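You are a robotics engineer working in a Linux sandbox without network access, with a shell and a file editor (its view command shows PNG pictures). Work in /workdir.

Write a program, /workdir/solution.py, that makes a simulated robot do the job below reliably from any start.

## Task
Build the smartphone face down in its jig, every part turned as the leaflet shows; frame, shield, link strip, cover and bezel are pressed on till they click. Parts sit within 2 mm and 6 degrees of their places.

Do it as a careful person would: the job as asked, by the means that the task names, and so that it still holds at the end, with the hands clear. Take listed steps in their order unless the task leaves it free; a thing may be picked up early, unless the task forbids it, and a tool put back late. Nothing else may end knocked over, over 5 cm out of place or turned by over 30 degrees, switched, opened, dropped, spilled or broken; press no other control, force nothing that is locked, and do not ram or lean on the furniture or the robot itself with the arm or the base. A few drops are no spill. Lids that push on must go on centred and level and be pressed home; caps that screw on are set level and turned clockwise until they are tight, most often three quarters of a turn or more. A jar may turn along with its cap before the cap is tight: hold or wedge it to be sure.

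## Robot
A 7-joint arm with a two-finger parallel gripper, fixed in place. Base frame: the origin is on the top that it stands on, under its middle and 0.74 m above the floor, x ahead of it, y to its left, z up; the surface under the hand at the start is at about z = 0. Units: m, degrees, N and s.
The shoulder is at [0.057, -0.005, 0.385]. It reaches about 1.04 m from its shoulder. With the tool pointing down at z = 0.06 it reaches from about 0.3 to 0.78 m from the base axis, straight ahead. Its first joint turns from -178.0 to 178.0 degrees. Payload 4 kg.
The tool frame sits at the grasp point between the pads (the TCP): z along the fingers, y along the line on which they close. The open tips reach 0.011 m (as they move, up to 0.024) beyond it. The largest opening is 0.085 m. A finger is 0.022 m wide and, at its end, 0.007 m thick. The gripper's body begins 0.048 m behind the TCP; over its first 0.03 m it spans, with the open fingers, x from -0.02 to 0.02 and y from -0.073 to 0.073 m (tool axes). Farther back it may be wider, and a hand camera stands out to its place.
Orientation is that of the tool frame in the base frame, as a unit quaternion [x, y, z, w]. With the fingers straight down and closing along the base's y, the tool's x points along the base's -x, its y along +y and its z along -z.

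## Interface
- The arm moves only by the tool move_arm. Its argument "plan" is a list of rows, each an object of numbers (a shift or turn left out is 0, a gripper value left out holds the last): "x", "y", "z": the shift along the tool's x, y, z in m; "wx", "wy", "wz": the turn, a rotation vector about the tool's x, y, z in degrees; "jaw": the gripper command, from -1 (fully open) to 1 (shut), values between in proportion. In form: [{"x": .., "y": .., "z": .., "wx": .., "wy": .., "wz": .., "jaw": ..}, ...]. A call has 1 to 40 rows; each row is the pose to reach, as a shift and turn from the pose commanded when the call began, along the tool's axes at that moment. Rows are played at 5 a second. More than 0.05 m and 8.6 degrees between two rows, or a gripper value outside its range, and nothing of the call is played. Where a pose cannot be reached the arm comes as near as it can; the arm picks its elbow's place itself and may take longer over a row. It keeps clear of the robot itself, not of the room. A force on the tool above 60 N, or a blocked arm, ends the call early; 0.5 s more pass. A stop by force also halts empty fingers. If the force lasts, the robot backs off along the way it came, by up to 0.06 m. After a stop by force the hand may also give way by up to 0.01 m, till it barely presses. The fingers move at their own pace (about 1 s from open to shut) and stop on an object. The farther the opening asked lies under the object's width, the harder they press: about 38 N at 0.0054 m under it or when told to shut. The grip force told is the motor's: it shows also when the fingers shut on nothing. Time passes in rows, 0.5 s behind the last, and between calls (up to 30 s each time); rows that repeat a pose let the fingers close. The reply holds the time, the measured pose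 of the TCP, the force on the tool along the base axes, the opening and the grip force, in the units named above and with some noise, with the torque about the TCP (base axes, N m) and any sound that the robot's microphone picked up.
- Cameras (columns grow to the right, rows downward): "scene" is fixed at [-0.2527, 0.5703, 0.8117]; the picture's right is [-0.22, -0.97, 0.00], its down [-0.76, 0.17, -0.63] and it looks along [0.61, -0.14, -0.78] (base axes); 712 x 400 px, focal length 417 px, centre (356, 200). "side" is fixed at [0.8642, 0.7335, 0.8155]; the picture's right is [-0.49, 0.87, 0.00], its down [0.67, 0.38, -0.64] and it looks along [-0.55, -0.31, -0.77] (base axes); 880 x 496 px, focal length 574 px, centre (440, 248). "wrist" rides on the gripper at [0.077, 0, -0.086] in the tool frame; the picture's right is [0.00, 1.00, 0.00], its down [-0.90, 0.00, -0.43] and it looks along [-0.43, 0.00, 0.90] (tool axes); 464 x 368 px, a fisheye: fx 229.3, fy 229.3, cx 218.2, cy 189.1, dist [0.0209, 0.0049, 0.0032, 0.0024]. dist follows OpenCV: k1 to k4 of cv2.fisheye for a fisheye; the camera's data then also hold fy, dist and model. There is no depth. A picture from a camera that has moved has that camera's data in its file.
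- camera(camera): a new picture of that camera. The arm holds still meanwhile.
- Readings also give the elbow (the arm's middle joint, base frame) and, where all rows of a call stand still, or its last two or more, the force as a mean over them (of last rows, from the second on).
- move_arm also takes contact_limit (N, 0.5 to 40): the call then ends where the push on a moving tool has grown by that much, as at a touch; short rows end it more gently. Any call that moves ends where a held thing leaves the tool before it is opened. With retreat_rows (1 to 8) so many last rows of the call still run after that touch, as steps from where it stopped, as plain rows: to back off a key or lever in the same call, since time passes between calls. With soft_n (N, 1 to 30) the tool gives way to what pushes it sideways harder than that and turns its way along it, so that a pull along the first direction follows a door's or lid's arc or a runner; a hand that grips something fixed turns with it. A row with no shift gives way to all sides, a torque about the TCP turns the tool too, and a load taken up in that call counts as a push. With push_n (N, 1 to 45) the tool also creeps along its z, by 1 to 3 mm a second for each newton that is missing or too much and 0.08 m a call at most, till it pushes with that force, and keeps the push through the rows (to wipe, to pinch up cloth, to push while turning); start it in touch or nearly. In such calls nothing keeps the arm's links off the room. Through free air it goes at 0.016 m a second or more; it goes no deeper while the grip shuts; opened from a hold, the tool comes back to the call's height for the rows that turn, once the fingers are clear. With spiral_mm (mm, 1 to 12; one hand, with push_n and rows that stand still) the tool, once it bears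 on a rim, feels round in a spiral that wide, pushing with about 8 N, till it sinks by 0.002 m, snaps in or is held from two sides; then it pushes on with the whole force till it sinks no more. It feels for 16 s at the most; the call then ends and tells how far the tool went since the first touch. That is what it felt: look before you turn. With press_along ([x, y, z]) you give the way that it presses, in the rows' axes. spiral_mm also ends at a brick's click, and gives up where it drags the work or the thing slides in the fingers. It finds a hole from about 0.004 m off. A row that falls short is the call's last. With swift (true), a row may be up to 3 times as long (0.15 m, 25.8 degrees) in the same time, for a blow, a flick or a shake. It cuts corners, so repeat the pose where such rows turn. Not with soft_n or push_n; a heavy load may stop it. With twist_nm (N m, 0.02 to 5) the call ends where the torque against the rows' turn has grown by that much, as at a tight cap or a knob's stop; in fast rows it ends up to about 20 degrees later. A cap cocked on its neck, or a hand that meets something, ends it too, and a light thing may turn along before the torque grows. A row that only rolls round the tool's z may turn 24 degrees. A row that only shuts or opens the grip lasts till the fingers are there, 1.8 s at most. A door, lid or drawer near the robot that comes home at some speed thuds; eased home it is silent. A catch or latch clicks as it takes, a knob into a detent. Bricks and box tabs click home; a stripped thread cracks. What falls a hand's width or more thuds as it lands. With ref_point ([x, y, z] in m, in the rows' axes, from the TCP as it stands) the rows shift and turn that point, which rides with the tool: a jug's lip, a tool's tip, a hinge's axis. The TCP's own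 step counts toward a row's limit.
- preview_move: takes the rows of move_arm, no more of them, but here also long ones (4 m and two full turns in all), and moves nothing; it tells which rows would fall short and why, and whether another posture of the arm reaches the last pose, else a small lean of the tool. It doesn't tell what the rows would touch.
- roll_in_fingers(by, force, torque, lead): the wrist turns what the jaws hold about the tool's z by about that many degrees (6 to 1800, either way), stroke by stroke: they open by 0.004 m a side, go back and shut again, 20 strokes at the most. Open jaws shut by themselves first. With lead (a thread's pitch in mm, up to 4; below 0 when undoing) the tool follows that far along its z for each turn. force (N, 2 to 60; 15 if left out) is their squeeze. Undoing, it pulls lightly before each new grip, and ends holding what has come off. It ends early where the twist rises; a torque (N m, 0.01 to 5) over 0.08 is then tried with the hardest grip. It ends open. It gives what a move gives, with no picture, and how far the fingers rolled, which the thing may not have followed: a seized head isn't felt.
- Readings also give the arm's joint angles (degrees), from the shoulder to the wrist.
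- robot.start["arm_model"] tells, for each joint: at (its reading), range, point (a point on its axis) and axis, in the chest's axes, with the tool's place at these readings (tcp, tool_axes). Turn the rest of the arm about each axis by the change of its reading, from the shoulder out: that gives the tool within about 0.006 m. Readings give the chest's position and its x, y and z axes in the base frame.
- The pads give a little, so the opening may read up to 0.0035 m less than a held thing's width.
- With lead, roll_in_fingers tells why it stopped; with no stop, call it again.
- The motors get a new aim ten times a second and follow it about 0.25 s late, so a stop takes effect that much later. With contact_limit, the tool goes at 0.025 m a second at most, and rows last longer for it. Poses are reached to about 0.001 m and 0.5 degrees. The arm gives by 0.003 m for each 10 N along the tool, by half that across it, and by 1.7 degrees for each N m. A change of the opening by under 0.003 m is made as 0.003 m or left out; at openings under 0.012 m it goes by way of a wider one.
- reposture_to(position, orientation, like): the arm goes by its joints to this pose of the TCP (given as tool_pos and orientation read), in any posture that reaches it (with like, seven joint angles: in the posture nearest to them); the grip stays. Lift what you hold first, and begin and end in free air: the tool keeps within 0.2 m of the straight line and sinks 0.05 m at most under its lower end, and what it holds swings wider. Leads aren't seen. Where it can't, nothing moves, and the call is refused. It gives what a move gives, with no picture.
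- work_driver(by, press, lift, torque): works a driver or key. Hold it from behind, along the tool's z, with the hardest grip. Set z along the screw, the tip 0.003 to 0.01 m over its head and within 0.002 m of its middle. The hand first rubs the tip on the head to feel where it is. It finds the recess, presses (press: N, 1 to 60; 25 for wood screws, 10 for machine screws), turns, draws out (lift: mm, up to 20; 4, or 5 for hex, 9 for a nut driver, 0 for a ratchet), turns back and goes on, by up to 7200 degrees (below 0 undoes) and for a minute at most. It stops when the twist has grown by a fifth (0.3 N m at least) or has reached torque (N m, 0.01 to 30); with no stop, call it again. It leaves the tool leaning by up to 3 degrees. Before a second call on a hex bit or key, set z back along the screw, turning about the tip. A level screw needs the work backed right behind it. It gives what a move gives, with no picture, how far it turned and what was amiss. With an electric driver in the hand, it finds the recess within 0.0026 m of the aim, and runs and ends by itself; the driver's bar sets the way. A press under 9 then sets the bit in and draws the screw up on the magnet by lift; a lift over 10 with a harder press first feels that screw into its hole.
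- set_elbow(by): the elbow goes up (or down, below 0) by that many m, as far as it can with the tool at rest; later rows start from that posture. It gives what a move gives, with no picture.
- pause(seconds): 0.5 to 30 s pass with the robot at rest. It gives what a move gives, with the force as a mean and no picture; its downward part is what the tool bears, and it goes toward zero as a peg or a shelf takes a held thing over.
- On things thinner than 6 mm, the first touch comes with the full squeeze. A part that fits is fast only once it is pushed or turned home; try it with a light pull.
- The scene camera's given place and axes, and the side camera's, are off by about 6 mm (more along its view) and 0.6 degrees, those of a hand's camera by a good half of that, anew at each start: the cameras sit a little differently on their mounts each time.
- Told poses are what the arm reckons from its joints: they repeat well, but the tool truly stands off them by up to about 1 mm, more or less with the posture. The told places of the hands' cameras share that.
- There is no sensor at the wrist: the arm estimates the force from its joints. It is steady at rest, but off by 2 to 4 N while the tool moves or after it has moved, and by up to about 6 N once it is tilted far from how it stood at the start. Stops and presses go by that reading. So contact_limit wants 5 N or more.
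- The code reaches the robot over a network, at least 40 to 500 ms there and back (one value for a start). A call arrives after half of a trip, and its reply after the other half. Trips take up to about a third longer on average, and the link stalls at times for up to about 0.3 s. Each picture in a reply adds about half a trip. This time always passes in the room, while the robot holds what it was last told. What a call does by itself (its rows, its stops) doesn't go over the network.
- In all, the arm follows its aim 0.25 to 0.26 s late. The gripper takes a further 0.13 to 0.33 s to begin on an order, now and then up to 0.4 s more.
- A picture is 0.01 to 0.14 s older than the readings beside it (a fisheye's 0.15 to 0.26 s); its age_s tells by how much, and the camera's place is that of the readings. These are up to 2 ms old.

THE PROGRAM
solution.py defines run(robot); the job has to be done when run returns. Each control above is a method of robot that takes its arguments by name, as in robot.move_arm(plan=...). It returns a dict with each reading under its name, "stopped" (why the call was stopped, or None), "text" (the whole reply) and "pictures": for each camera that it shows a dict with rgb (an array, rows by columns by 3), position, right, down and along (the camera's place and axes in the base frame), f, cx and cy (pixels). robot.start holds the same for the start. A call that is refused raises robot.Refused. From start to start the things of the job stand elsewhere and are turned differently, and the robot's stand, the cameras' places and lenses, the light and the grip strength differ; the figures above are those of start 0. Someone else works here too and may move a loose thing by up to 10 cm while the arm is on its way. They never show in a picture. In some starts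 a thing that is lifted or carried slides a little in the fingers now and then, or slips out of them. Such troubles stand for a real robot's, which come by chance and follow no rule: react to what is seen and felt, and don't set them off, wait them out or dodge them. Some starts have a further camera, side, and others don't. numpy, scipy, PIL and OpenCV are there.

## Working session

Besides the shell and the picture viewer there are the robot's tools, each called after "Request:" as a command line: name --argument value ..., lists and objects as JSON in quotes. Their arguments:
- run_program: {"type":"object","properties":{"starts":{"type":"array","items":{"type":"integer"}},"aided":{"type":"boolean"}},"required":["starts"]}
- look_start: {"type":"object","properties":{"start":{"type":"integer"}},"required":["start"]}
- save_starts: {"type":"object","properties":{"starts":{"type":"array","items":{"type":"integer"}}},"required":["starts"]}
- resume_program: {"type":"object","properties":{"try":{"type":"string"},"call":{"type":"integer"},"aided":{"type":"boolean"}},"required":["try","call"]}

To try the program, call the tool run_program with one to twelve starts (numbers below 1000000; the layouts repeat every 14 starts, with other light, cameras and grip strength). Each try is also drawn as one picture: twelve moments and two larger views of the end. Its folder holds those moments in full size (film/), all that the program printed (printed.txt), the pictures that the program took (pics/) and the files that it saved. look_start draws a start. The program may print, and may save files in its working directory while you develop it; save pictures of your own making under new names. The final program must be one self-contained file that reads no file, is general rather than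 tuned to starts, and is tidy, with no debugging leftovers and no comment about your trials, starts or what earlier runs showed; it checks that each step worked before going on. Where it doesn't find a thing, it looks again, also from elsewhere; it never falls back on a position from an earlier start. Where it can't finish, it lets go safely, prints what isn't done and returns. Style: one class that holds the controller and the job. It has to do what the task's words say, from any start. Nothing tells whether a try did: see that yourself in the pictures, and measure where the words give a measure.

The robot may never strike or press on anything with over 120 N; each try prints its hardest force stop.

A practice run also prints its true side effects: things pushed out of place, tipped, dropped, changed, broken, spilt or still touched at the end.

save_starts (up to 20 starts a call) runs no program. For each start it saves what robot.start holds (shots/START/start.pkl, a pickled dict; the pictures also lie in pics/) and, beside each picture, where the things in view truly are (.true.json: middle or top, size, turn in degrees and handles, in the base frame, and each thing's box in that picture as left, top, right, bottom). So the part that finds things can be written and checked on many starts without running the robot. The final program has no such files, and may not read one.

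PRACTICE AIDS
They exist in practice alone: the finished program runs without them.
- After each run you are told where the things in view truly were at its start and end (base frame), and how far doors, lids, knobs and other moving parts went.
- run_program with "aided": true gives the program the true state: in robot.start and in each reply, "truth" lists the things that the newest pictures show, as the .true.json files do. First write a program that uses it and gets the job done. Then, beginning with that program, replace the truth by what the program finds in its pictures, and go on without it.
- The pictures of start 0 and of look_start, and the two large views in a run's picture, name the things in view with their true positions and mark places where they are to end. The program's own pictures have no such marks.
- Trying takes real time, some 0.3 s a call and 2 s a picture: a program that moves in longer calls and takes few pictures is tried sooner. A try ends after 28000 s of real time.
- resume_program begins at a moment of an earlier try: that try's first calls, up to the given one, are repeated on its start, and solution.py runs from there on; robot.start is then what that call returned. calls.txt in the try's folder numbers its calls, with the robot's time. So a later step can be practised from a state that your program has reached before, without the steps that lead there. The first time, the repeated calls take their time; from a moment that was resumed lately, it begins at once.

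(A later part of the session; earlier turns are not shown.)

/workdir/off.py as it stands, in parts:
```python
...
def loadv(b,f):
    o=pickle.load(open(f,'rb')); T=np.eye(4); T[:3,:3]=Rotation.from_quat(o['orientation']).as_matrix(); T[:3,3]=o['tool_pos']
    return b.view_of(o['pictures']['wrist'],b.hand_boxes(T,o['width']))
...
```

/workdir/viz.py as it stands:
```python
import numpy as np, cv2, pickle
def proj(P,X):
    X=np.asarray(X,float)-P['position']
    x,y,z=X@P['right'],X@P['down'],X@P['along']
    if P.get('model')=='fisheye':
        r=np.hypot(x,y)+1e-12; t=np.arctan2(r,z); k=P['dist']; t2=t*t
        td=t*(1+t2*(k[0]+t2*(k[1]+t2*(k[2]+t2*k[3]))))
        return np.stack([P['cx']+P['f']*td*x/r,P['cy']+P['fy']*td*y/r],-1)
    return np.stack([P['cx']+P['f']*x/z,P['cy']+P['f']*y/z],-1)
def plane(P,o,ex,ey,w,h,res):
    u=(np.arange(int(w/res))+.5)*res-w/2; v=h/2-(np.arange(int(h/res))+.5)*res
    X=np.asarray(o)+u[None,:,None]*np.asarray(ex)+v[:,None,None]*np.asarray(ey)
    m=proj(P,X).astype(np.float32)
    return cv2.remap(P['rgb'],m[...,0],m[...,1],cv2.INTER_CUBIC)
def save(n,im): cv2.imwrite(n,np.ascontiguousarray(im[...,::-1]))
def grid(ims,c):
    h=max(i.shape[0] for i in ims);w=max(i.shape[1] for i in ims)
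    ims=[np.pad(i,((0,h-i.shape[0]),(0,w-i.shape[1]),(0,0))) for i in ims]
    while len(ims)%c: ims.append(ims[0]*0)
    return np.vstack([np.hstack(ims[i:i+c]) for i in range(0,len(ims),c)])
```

View /workdir/tmp/l1.png

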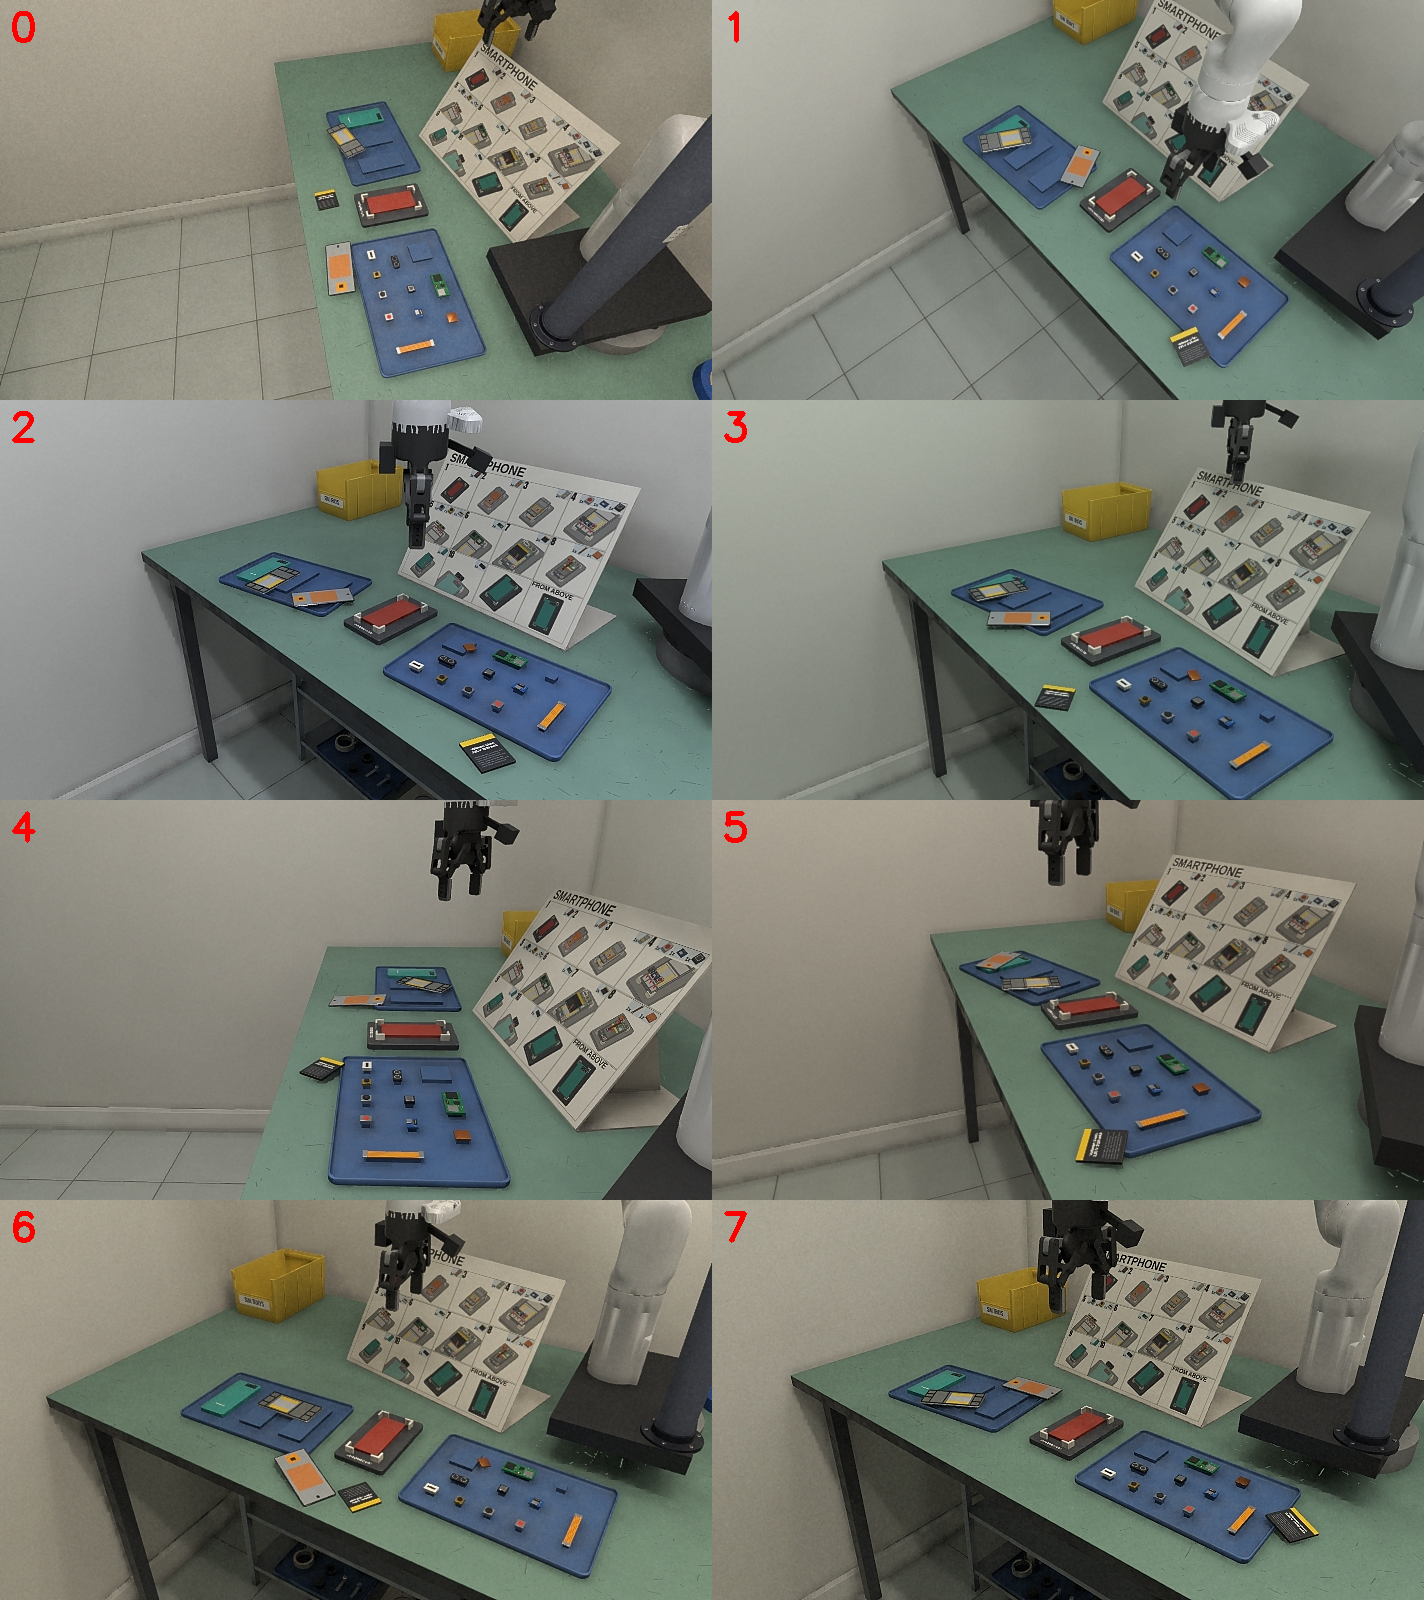

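View /workdir/tmp/l2.png

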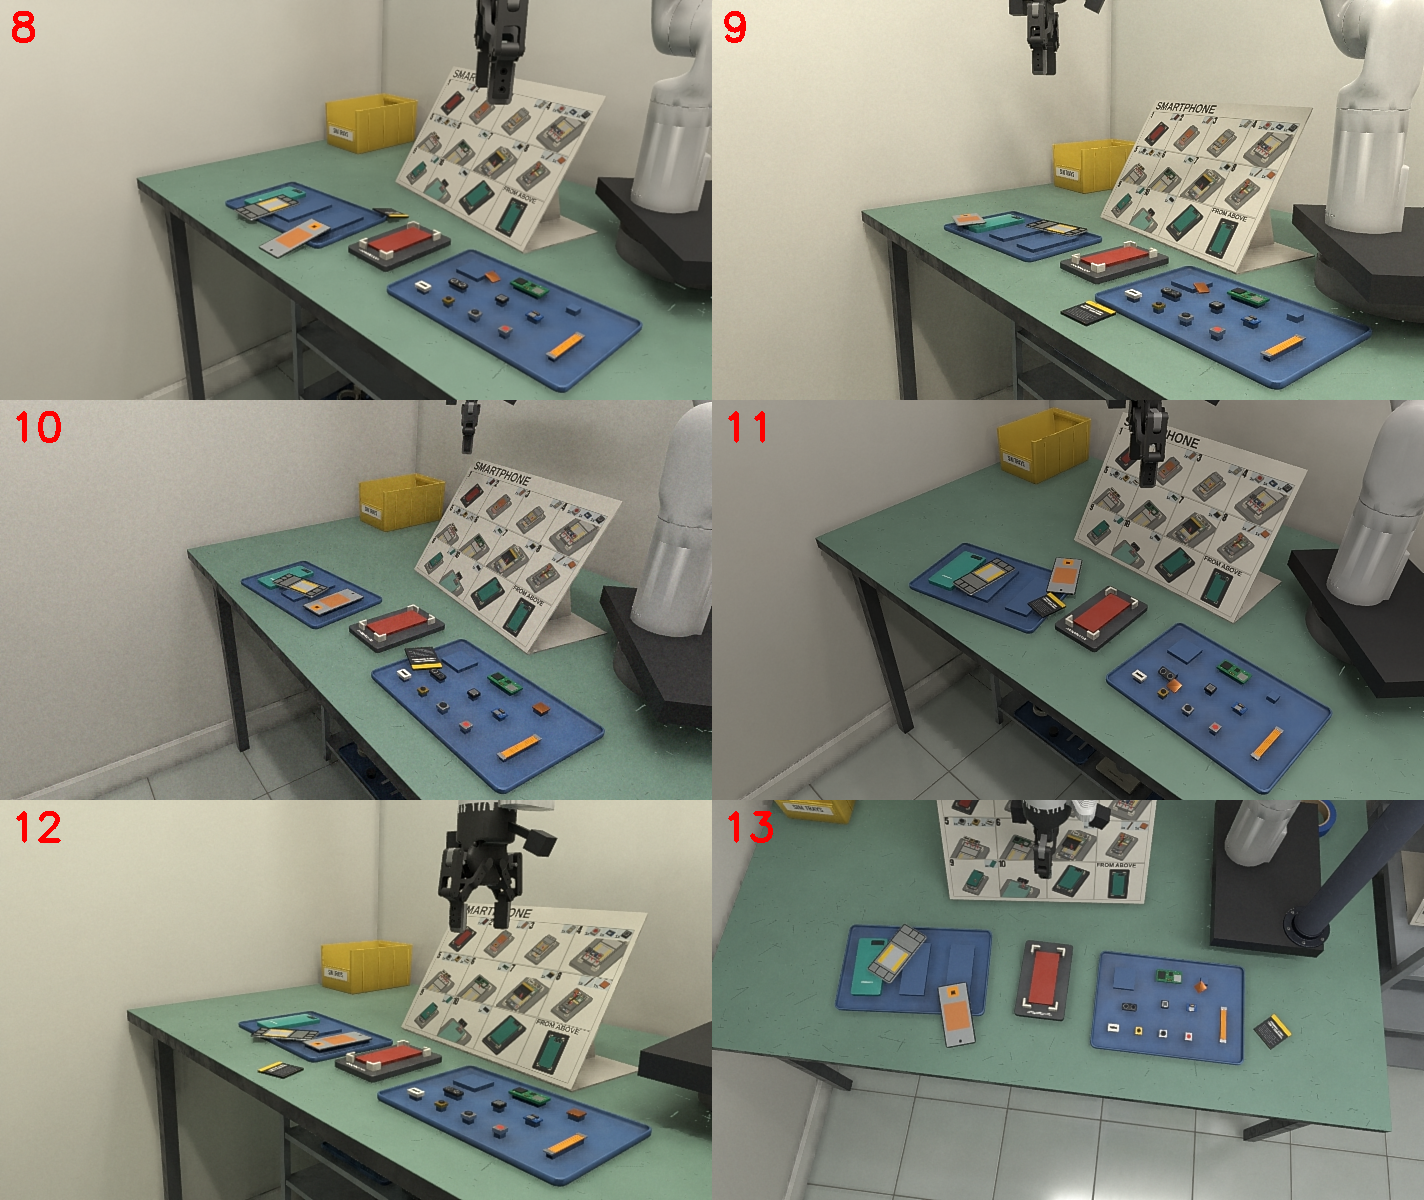

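```bash
cd /workdir; cat > truth.py <<'E'
import json,glob,numpy as np
NAMES={'phone jig':'jig','display panel':'display','phone frame':'frame','teal phone cover':'cover','copper shield':'shield','black loudspeaker':'loudspeaker','blue charging board':'charging board','vibration motor':'motor','green main board':'main board','white earpiece':'earpiece','gold camera':'gold camera','silver camera':'silver camera','flat phone battery':'battery','orange link strip':'link strip','camera bezel':'bezel','smartphone leaflet':'leaflet'}
def truth(s):
    out={}
    for f in glob.glob(f'shots/{s}/pics/*.true.json'):
        for t in json.load(open(f))['things']:
            n=NAMES.get(t['name'],t['name'])
            if 'tray' in n: n='small tray' if t['size'][1]>0.2 else 'large tray'
            out[n]=t
    return out
if __name__=='__main__':
  for s in range(14):
    T=truth(s); print('---',s,[n for n in T if n not in NAMES.values()])
    for n in ('jig','leaflet','small tray','large tray','display','frame','cover','battery','shield','bezel','link strip','main board'):
        if n in T:
            t=T[n]; c=t['centre']; r=np.hypot(c[0]-.06,c[1]); az=np.degrees(np.arctan2(c[1],c[0]-.06))
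            print(f"{n[:5]}({c[0]:.3f},{c[1]:.3f},{c[2]*1e3:.0f}) y{t['yaw']:.0f} t{t['tilt']} r{r:.2f} a{az:.0f}",end=' | ')
    print()
E
python3 truth.py
```

```text
--- 0 ['large tray']
leafl(0.384,0.065,133) y-166 t0 r0.33 a11 | large(0.576,0.348,6) y-176 t0 r0.62 a34 | displ(0.196,0.511,7) y-97 t10 r0.53 a75 | frame(0.586,0.417,14) y108 t2 r0.67 a38 | cover(0.668,0.354,9) y-176 t0 r0.70 a30 | batte(0.395,0.505,2) y-87 t0 r0.61 a56 | shiel(0.032,0.313,12) y180 t0 r0.31 a95 | bezel(0.180,0.389,13) y180 t0 r0.41 a73 | link (-0.008,0.403,12) y180 t0 r0.41 a100 | main (0.105,0.313,14) y180 t0 r0.32 a82 | 
--- 1 ['small tray']
jig(0.440,0.305,13) y180 t0 r0.49 a39 | small(0.200,0.325,7) y-180 t0 r0.35 a67 | displ(0.569,0.312,13) y28 t0 r0.60 a32 | frame(0.754,0.400,16) y-25 t0 r0.80 a30 | cover(0.779,0.384,9) y-177 t0 r0.82 a28 | batte(0.116,0.445,10) y-111 t13 r0.45 a83 | shiel(0.132,0.263,12) y-180 t0 r0.27 a75 | bezel(0.280,0.339,13) y-180 t0 r0.40 a57 | link (0.092,0.353,12) y-180 t0 r0.35 a85 | main (0.205,0.263,14) y-180 t0 r0.30 a61 | 
--- 2 ['small tray']
jig(0.562,-0.131,13) y135 t0 r0.52 a-15 | small(0.400,0.058,7) y140 t0 r0.34 a10 | displ(0.704,-0.203,13) y104 t0 r0.68 a-17 | frame(0.823,-0.282,15) y149 t2 r0.81 a-20 | cover(0.856,-0.340,9) y149 t0 r0.87 a-23 | batte(0.438,0.217,2) y-156 t0 r0.44 a30 | shiel(0.427,-0.025,12) y-165 t0 r0.37 a-4 | bezel(0.470,0.018,13) y140 t0 r0.41 a3 | link (0.334,0.148,12) y140 t0 r0.31 a28 | main (0.364,0.007,14) y140 t0 r0.30 a1 | 
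--- 3 []
jig(0.491,-0.131,13) y135 t0 r0.45 a-17 | leafl(0.264,-0.288,133) y126 t0 r0.35 a-55 | displ(0.680,-0.176,13) y-79 t0 r0.64 a-16 | frame(0.762,-0.300,16) y130 t3 r0.76 a-23 | cover(0.775,-0.335,9) y148 t0 r0.79 a-25 | batte(0.558,0.059,2) y177 t0 r0.50 a7 | shiel(0.345,-0.033,10) y-148 t23 r0.29 a-7 | bezel(0.402,0.007,13) y135 t0 r0.34 a1 | link (0.279,0.149,12) y135 t0 r0.26 a34 | main (0.296,0.006,14) y135 t0 r0.24 a1 | 
--- 4 []
jig(0.562,-0.131,13) y135 t0 r0.52 a-15 | leafl(0.332,-0.275,133) y143 t0 r0.39 a-45 | displ(0.765,-0.184,9) y-54 t6 r0.73 a-15 | frame(0.726,-0.366,13) y101 t0 r0.76 a-29 | cover(0.809,-0.419,9) y134 t0 r0.86 a-29 | batte(0.579,0.072,8) y-175 t9 r0.52 a8 | shiel(0.315,0.057,12) y135 t0 r0.26 a13 | bezel(0.473,0.006,13) y135 t0 r0.41 a1 | link (0.350,0.149,12) y135 t0 r0.33 a27 | main (0.366,0.006,14) y135 t0 r0.31 a1 | 
--- 5 ['small tray']
jig(0.562,-0.131,13) y135 t0 r0.52 a-15 | small(0.405,0.058,7) y137 t0 r0.35 a10 | displ(0.869,-0.302,15) y-179 t0 r0.86 a-20 | frame(0.728,-0.204,13) y-57 t0 r0.70 a-17 | cover(0.853,-0.300,9) y156 t0 r0.85 a-21 | batte(0.395,0.232,10) y-79 t12 r0.41 a35 | shiel(0.312,0.059,12) y137 t0 r0.26 a13 | bezel(0.473,0.014,13) y137 t0 r0.41 a2 | link (0.344,0.152,12) y137 t0 r0.32 a28 | main (0.366,0.009,14) y137 t0 r0.31 a2 | 
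--- 6 []
jig(0.390,0.305,13) y180 t0 r0.45 a43 | leafl(0.391,0.018,133) y166 t0 r0.33 a3 | displ(0.451,0.460,8) y61 t6 r0.60 a50 | frame(0.599,0.303,13) y90 t0 r0.62 a29 | cover(0.726,0.336,9) y-178 t0 r0.75 a27 | batte(0.347,0.451,2) y58 t0 r0.53 a58 | shiel(0.203,0.269,9) y140 t19 r0.30 a62 | bezel(0.221,0.337,13) y178 t0 r0.37 a64 | link (0.034,0.357,12) y178 t0 r0.36 a94 | main (0.144,0.264,14) y178 t0 r0.28 a72 | 
--- 7 ['small tray']
jig(0.390,0.305,13) y180 t0 r0.45 a43 | small(0.150,0.325,7) y180 t0 r0.34 a75 | displ(0.582,0.227,13) y97 t0 r0.57 a24 | frame(0.669,0.373,14) y-56 t2 r0.71 a31 | cover(0.762,0.343,9) y-172 t0 r0.78 a26 | batte(-0.017,0.316,10) y154 t12 r0.33 a104 | shiel(0.082,0.263,12) y180 t0 r0.26 a85 | bezel(0.230,0.339,13) y180 t0 r0.38 a63 | link (0.042,0.353,12) y180 t0 r0.35 a93 | main (0.155,0.263,14) y180 t0 r0.28 a70 | 
--- 8 ['small tray']
small(0.336,0.194,7) y135 t0 r0.34 a35 | displ(0.681,0.004,11) y-42 t9 r0.62 a0 | frame(0.764,-0.132,15) y-40 t3 r0.72 a-11 | cover(0.762,-0.197,9) y140 t0 r0.73 a-16 | batte(0.512,-0.136,9) y44 t15 r0.47 a-17 | shiel(0.345,0.113,9) y38 t21 r0.31 a22 | bezel(0.402,0.148,13) y135 t0 r0.37 a23 | link (0.279,0.291,12) y135 t0 r0.36 a53 | main (0.296,0.147,14) y135 t0 r0.28 a32 | 
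--- 9 ['large tray']
jig(0.421,-0.060,13) y135 t0 r0.37 a-9 | large(0.625,-0.224,6) y140 t0 r0.61 a-22 | displ(0.756,-0.290,13) y27 t5 r0.75 a-23 | frame(0.553,-0.247,13) y-122 t0 r0.55 a-27 | cover(0.696,-0.283,9) y140 t0 r0.70 a-24 | batte(0.445,0.138,2) y139 t0 r0.41 a20 | shiel(0.286,0.046,10) y119 t29 r0.23 a12 | bezel(0.332,0.077,13) y135 t0 r0.28 a16 | link (0.209,0.220,12) y135 t0 r0.27 a56 | main (0.225,0.076,14) y135 t0 r0.18 a25 | 
--- 10 []
jig(0.491,-0.060,13) y135 t0 r0.44 a-8 | leafl(0.293,-0.248,133) y125 t0 r0.34 a-47 | displ(0.639,-0.136,13) y143 t0 r0.59 a-13 | frame(0.736,-0.198,15) y-114 t2 r0.70 a-16 | cover(0.787,-0.246,9) y143 t0 r0.77 a-19 | batte(0.431,0.043,11) y23 t8 r0.37 a7 | shiel(0.245,0.143,12) y134 t0 r0.23 a38 | bezel(0.402,0.089,13) y134 t0 r0.35 a15 | link (0.282,0.234,12) y134 t0 r0.32 a47 | main (0.295,0.091,14) y134 t0 r0.25 a21 | 
--- 11 ['small tray']
jig(0.491,-0.060,13) y135 t0 r0.44 a-8 | small(0.329,0.144,7) y131 t0 r0.31 a28 | displ(0.556,-0.193,13) y-11 t0 r0.53 a-21 | frame(0.723,-0.198,15) y-45 t2 r0.69 a-17 | cover(0.782,-0.229,9) y148 t0 r0.76 a-18 | batte(0.596,-0.094,13) y124 t0 r0.54 a-10 | shiel(0.392,0.123,9) y34 t26 r0.35 a20 | bezel(0.400,0.100,13) y128 t27 r0.35 a16 | link (0.280,0.244,12) y131 t0 r0.33 a48 | main (0.286,0.100,14) y131 t0 r0.25 a24 | 
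--- 12 ['small tray']
jig(0.490,0.305,13) y180 t0 r0.53 a35 | small(0.241,0.324,7) y178 t0 r0.37 a61 | displ(0.629,0.308,13) y178 t0 r0.65 a28 | frame(0.727,0.363,13) y129 t0 r0.76 a29 | cover(0.814,0.299,9) y177 t0 r0.81 a22 | batte(0.579,0.466,2) y-73 t0 r0.70 a42 | shiel(0.171,0.264,12) y178 t0 r0.29 a67 | bezel(0.322,0.336,13) y178 t0 r0.43 a52 | link (0.134,0.356,12) y178 t0 r0.36 a78 | main (0.244,0.262,14) y178 t0 r0.32 a55 | 
--- 13 []
jig(0.440,0.305,13) y180 t0 r0.49 a39 | leafl(0.469,0.026,133) y-174 t0 r0.41 a4 | displ(0.603,0.403,12) y17 t9 r0.68 a37 | frame(0.749,0.286,15) y155 t2 r0.75 a23 | cover(0.799,0.321,9) y-174 t0 r0.81 a23 | batte(-0.026,0.356,2) y132 t0 r0.37 a104 | shiel(0.123,0.282,10) y-52 t28 r0.29 a77 | bezel(0.263,0.344,13) y-180 t0 r0.40 a59 | link (0.075,0.357,12) y-180 t0 r0.36 a88 | main (0.188,0.268,14) y-180 t0 r0.30 a64 | 
```

```bash
cd /workdir; python3 -c "
import pickle
o=pickle.load(open('runs/006_start0/jig1.pkl','rb'))
for k,v in o.items():
    if k!='pictures': print(k,repr(v)[:600])
print({k:v for k,v in o['pictures']['wrist'].items() if k!='rgb'})
"; head -20 runs/006_start0/calls.txt | cut -c1-250; tail -32 runs/006_start0/printed.txt | cut -c1-200; ls runs/006_start0/pics | head; python3 -c "
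from truth import *
T=truth(0)
for n,t in T.items(): print(n,t['size'],t['foot_top_z'],{k:v for k,v in t.items() if k not in ('name','centre','size','yaw','tilt','foot_top_z','box')})
"
```

```text
stopped None
text "t: 8.9\ntool_pos: [0.3783, 0.3486, 0.0449]\norientation: [0.087, 0.996, 0.002, 0.0]\nforce: [0.0, 0.9, -2.0]\nmean force: [0.34, 0.69, -2.57]\nmoment: [-0.16, 0.17, -0.08]\nwidth: 0.0853\ngripper_force: 0.1\njoint angles: [46.2, 53.1, -1.7, 101.4, 3.0, 25.4, 120.0]\nelbow: [0.297, 0.2391, 0.6381]\njoints allow a turn about the tool's z of: [350.0, -110.0]\nchest position: [0.0001, 0.0001, 0.3846]\nchest axes: [[1.0, 0.0, 0.0], [0.0, 1.0, 0.0], [0.0, 0.0, 1.0]]"
t 8.9
tool_pos [0.3783, 0.3486, 0.0449]
orientation [0.087, 0.996, 0.002, 0.0]
force [0.0, 0.9, -2.0]
mean force [0.34, 0.69, -2.57]
moment [-0.16, 0.17, -0.08]
width 0.0853
gripper_force 0.1
joint angles [46.2, 53.1, -1.7, 101.4, 3.0, 25.4, 120.0]
elbow [0.297, 0.2391, 0.6381]
joints allow a turn about the tool's z of [350.0, -110.0]
chest position [0.0001, 0.0001, 0.3846]
chest axes [[1.0, 0.0, 0.0], [0.0, 1.0, 0.0], [0.0, 0.0, 1.0]]
truth None
{'position': array([0.3021, 0.3615, 0.131 ]), 'right': array([0.1755, 0.9845, 0.0052]), 'down': array([ 0.8884, -0.1607,  0.4299]), 'along': array([ 0.4241, -0.0708, -0.9029]), 'f': 229.3, 'cx': 218.2, 'cy': 189.1, 'fy': 229.3, 'dist': array([0.0209, 0.0049, 0.0032, 0.0024]), 'model': 'fisheye', 'age_s': 0.209}
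1 1.8 s move_arm
2 5.2 s reposture_to
3 6.4 s move_arm
4 6.5 s camera
5 7.5 s reposture_to
6 8.9 s move_arm
7 9.0 s camera
8 10.1 s move_arm
9 15.5 s reposture_to
10 16.7 s move_arm
11 16.8 s camera
12 18.1 s reposture_to
13 19.5 s move_arm
14 19.6 s camera
15 20.6 s move_arm
16 26.0 s reposture_to
17 27.2 s move_arm
18 27.3 s camera
19 28.4 s reposture_to
20 29.8 s move_arm
cover0 333.4 [ 0.3  0.  -0.2] [-0.2 -0.2  0.2] [28.1, 80.9, -2.8, 27.4, 2.7, 71.9, 120.9] [0.0, 0.4, -0.7]
cover1 341.3 [ 0.3 -0.5  0.1] [ 0.   0.1 -0.1] [29.5, 74.9, 0.5, 41.8, -0.4, 63.5, 30.7] [1.1, 0.0, -0.5]
cover2 348.9 [ 0.1  0.2 -0.3] [-0.2 -0.3 -0.2] [31.5, 75.5, 0.5, 40.4, -0.6, 64.1, -51.1] [-0.3, 0.4, -0.9]
cover3 356.7 [-0.4 -0.3 -0.8] [ 0.3 -0.2  0.9] [31.6, 82.1, 2.5, 24.1, -2.6, 73.8, -140.5] [0.0, 0.3, -1.0]
-0.5 369.4 0.0644 0.1
0 371.0 0.0423 0.1
0.3 372.4 0.0304 0.1
0.6 373.7 0.0171 0.1
0.8 375.1 0.0084 0.1
1 376.4 0.0 30.2
0.2 [0. 0. 0.]
0.2 [0. 0. 0.]
0.2 [0. 0. 0.]
0.5 [0.6 0.4 0. ]
0.5 [0.9 0.  0.1]
-0.2 [-0.1  0.  -0.1]
-0.2 [-1.   0.   0.2]
-0.5 [0.  0.1 0. ]
-1.0 [-0.9  0.  -0.1]
2.0 [1.8 0.  0.3]
t: 386.6
tool_pos: [0.3417, 0.355, 0.0999]
orientation: [0.706, 0.708, 0.001, 0.001]
force: [-0.5, 0.6, -0.8]
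moment: [-0.29, 0.09, -0.17]
width: 0.0
gripper_force: 30.6
joint angles: [51.1, 45.0, -0.5, 105.4, 0.8, 29.6, 38.0]
elbow: [0.2512, 0.2279, 0.683]
joints allow a turn about the tool's z of: [270.0, -190.0]
chest position: [0.0001, 0.0001, 0.3846]
chest axes: [[1.0, 0.0, 0.0], [0.0, 1.0, 0.0], [0.0, 0.0, 1.0]]
000_scene.json
000_scene.png
000_side.json
000_side.png
000_wrist.json
000_wrist.png
005_wrist.json
005_wrist.png
008_wrist.json
008_wrist.png
display [0.06, 0.126, 0.003] [0.0, 0.015] {}
loudspeaker [0.015, 0.015, 0.006] [0.011, 0.017] {}
charging board [0.02, 0.015, 0.005] [0.011, 0.016] {}
motor [0.013, 0.015, 0.006] [0.011, 0.017] {}
main board [0.052, 0.026, 0.006] [0.011, 0.017] {}
earpiece [0.021, 0.015, 0.006] [0.011, 0.017] {}
gold camera [0.013, 0.015, 0.007] [0.011, 0.018] {}
silver camera [0.015, 0.015, 0.007] [0.011, 0.018] {}
battery [0.052, 0.055, 0.005] [0.0, 0.005] {}
frame [0.06, 0.126, 0.005] [0.01, 0.019] {}
shield [0.019, 0.02, 0.003] [0.011, 0.014] {}
link strip [0.012, 0.074, 0.002] [0.011, 0.013] {}
cover [0.06, 0.126, 0.011] [0.004, 0.015] {}
bezel [0.03, 0.014, 0.004] [0.011, 0.015] {}
leaflet [0.42, 0.193, 0.265] [0.0, 0.265] {}
large tray [0.3, 0.19, 0.011] [0.0, 0.011] {}
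```

```bash
cd /workdir; python3 - <<'E'
from truth import *
for s in (1,2,5,7,8,11,12):
    T=truth(s); t=T['small tray']; a=np.radians(t['yaw']); R=np.array([[np.cos(a),np.sin(a)],[-np.sin(a),np.cos(a)]])
    print(s,' '.join(f"{n[:4]}{tuple(np.round(R@(np.array(T[n]['centre'][:2])-t['centre'][:2])*1e3).astype(int).tolist())}" for n in ('motor','charging board','loudspeaker','silver camera','gold camera','earpiece','main board','shield','link strip','bezel') if n in T))
E
python3 - <<'E'
import os; os.chdir('/workdir')
from t1 import *
from viz import plane
ims=[]
for f,c in (('shield0',(.032,.313,.008)),('shield1',(.032,.313,.008)),('strip1',(-.008,.403,.008)),('board0',(.105,.313,.008)),('ear2',(.19,.41,.008)),('motor2',(.06,.41,.008))):
    v=loadv(b,f'runs/006_start0/{f}.pkl'); ims.append(v['rgb'])
save('tmp/a.png',grid(ims,3))
E
```

```text
1 moto(40, -62) char(44, 0) loud(-10, 0) silv(-10, -62) gold(-58, -62) earp(-108, -62) main(-5, 62) shie(68, 62) link(108, -28) beze(-80, -14)
2 moto(41, -61) char(44, 0) loud(-10, -1) silv(-9, -62) gold(-57, -62) earp(-108, -63) main(-5, 62) shie(-74, 46) link(108, -27) beze(-79, -14)
5 moto(41, -62) char(45, 1) loud(-10, 0) silv(-9, -62) gold(-57, -62) earp(-108, -62) main(-5, 62) shie(69, 63) link(109, -27) beze(-80, -14)
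7 moto(40, -62) char(44, 0) loud(-10, 0) silv(-10, -62) gold(-58, -62) earp(-108, -62) main(-5, 62) shie(68, 62) link(108, -28) beze(-80, -14)
8 moto(41, -62) char(45, -1) loud(-10, 0) silv(-10, -62) gold(-58, -62) earp(-107, -62) main(-5, 62) shie(-64, 51) link(109, -28) beze(-79, -14)
11 moto(40, -62) char(43, -1) loud(-10, -1) silv(-11, -62) gold(-58, -62) earp(-108, -62) main(-5, 61) shie(-57, -34) link(108, -29) beze(-80, -25)
12 moto(40, -63) char(44, 0) loud(-10, 0) silv(-10, -62) gold(-58, -62) earp(-108, -63) main(-5, 62) shie(68, 62) link(108, -28) beze(-81, -15)
```

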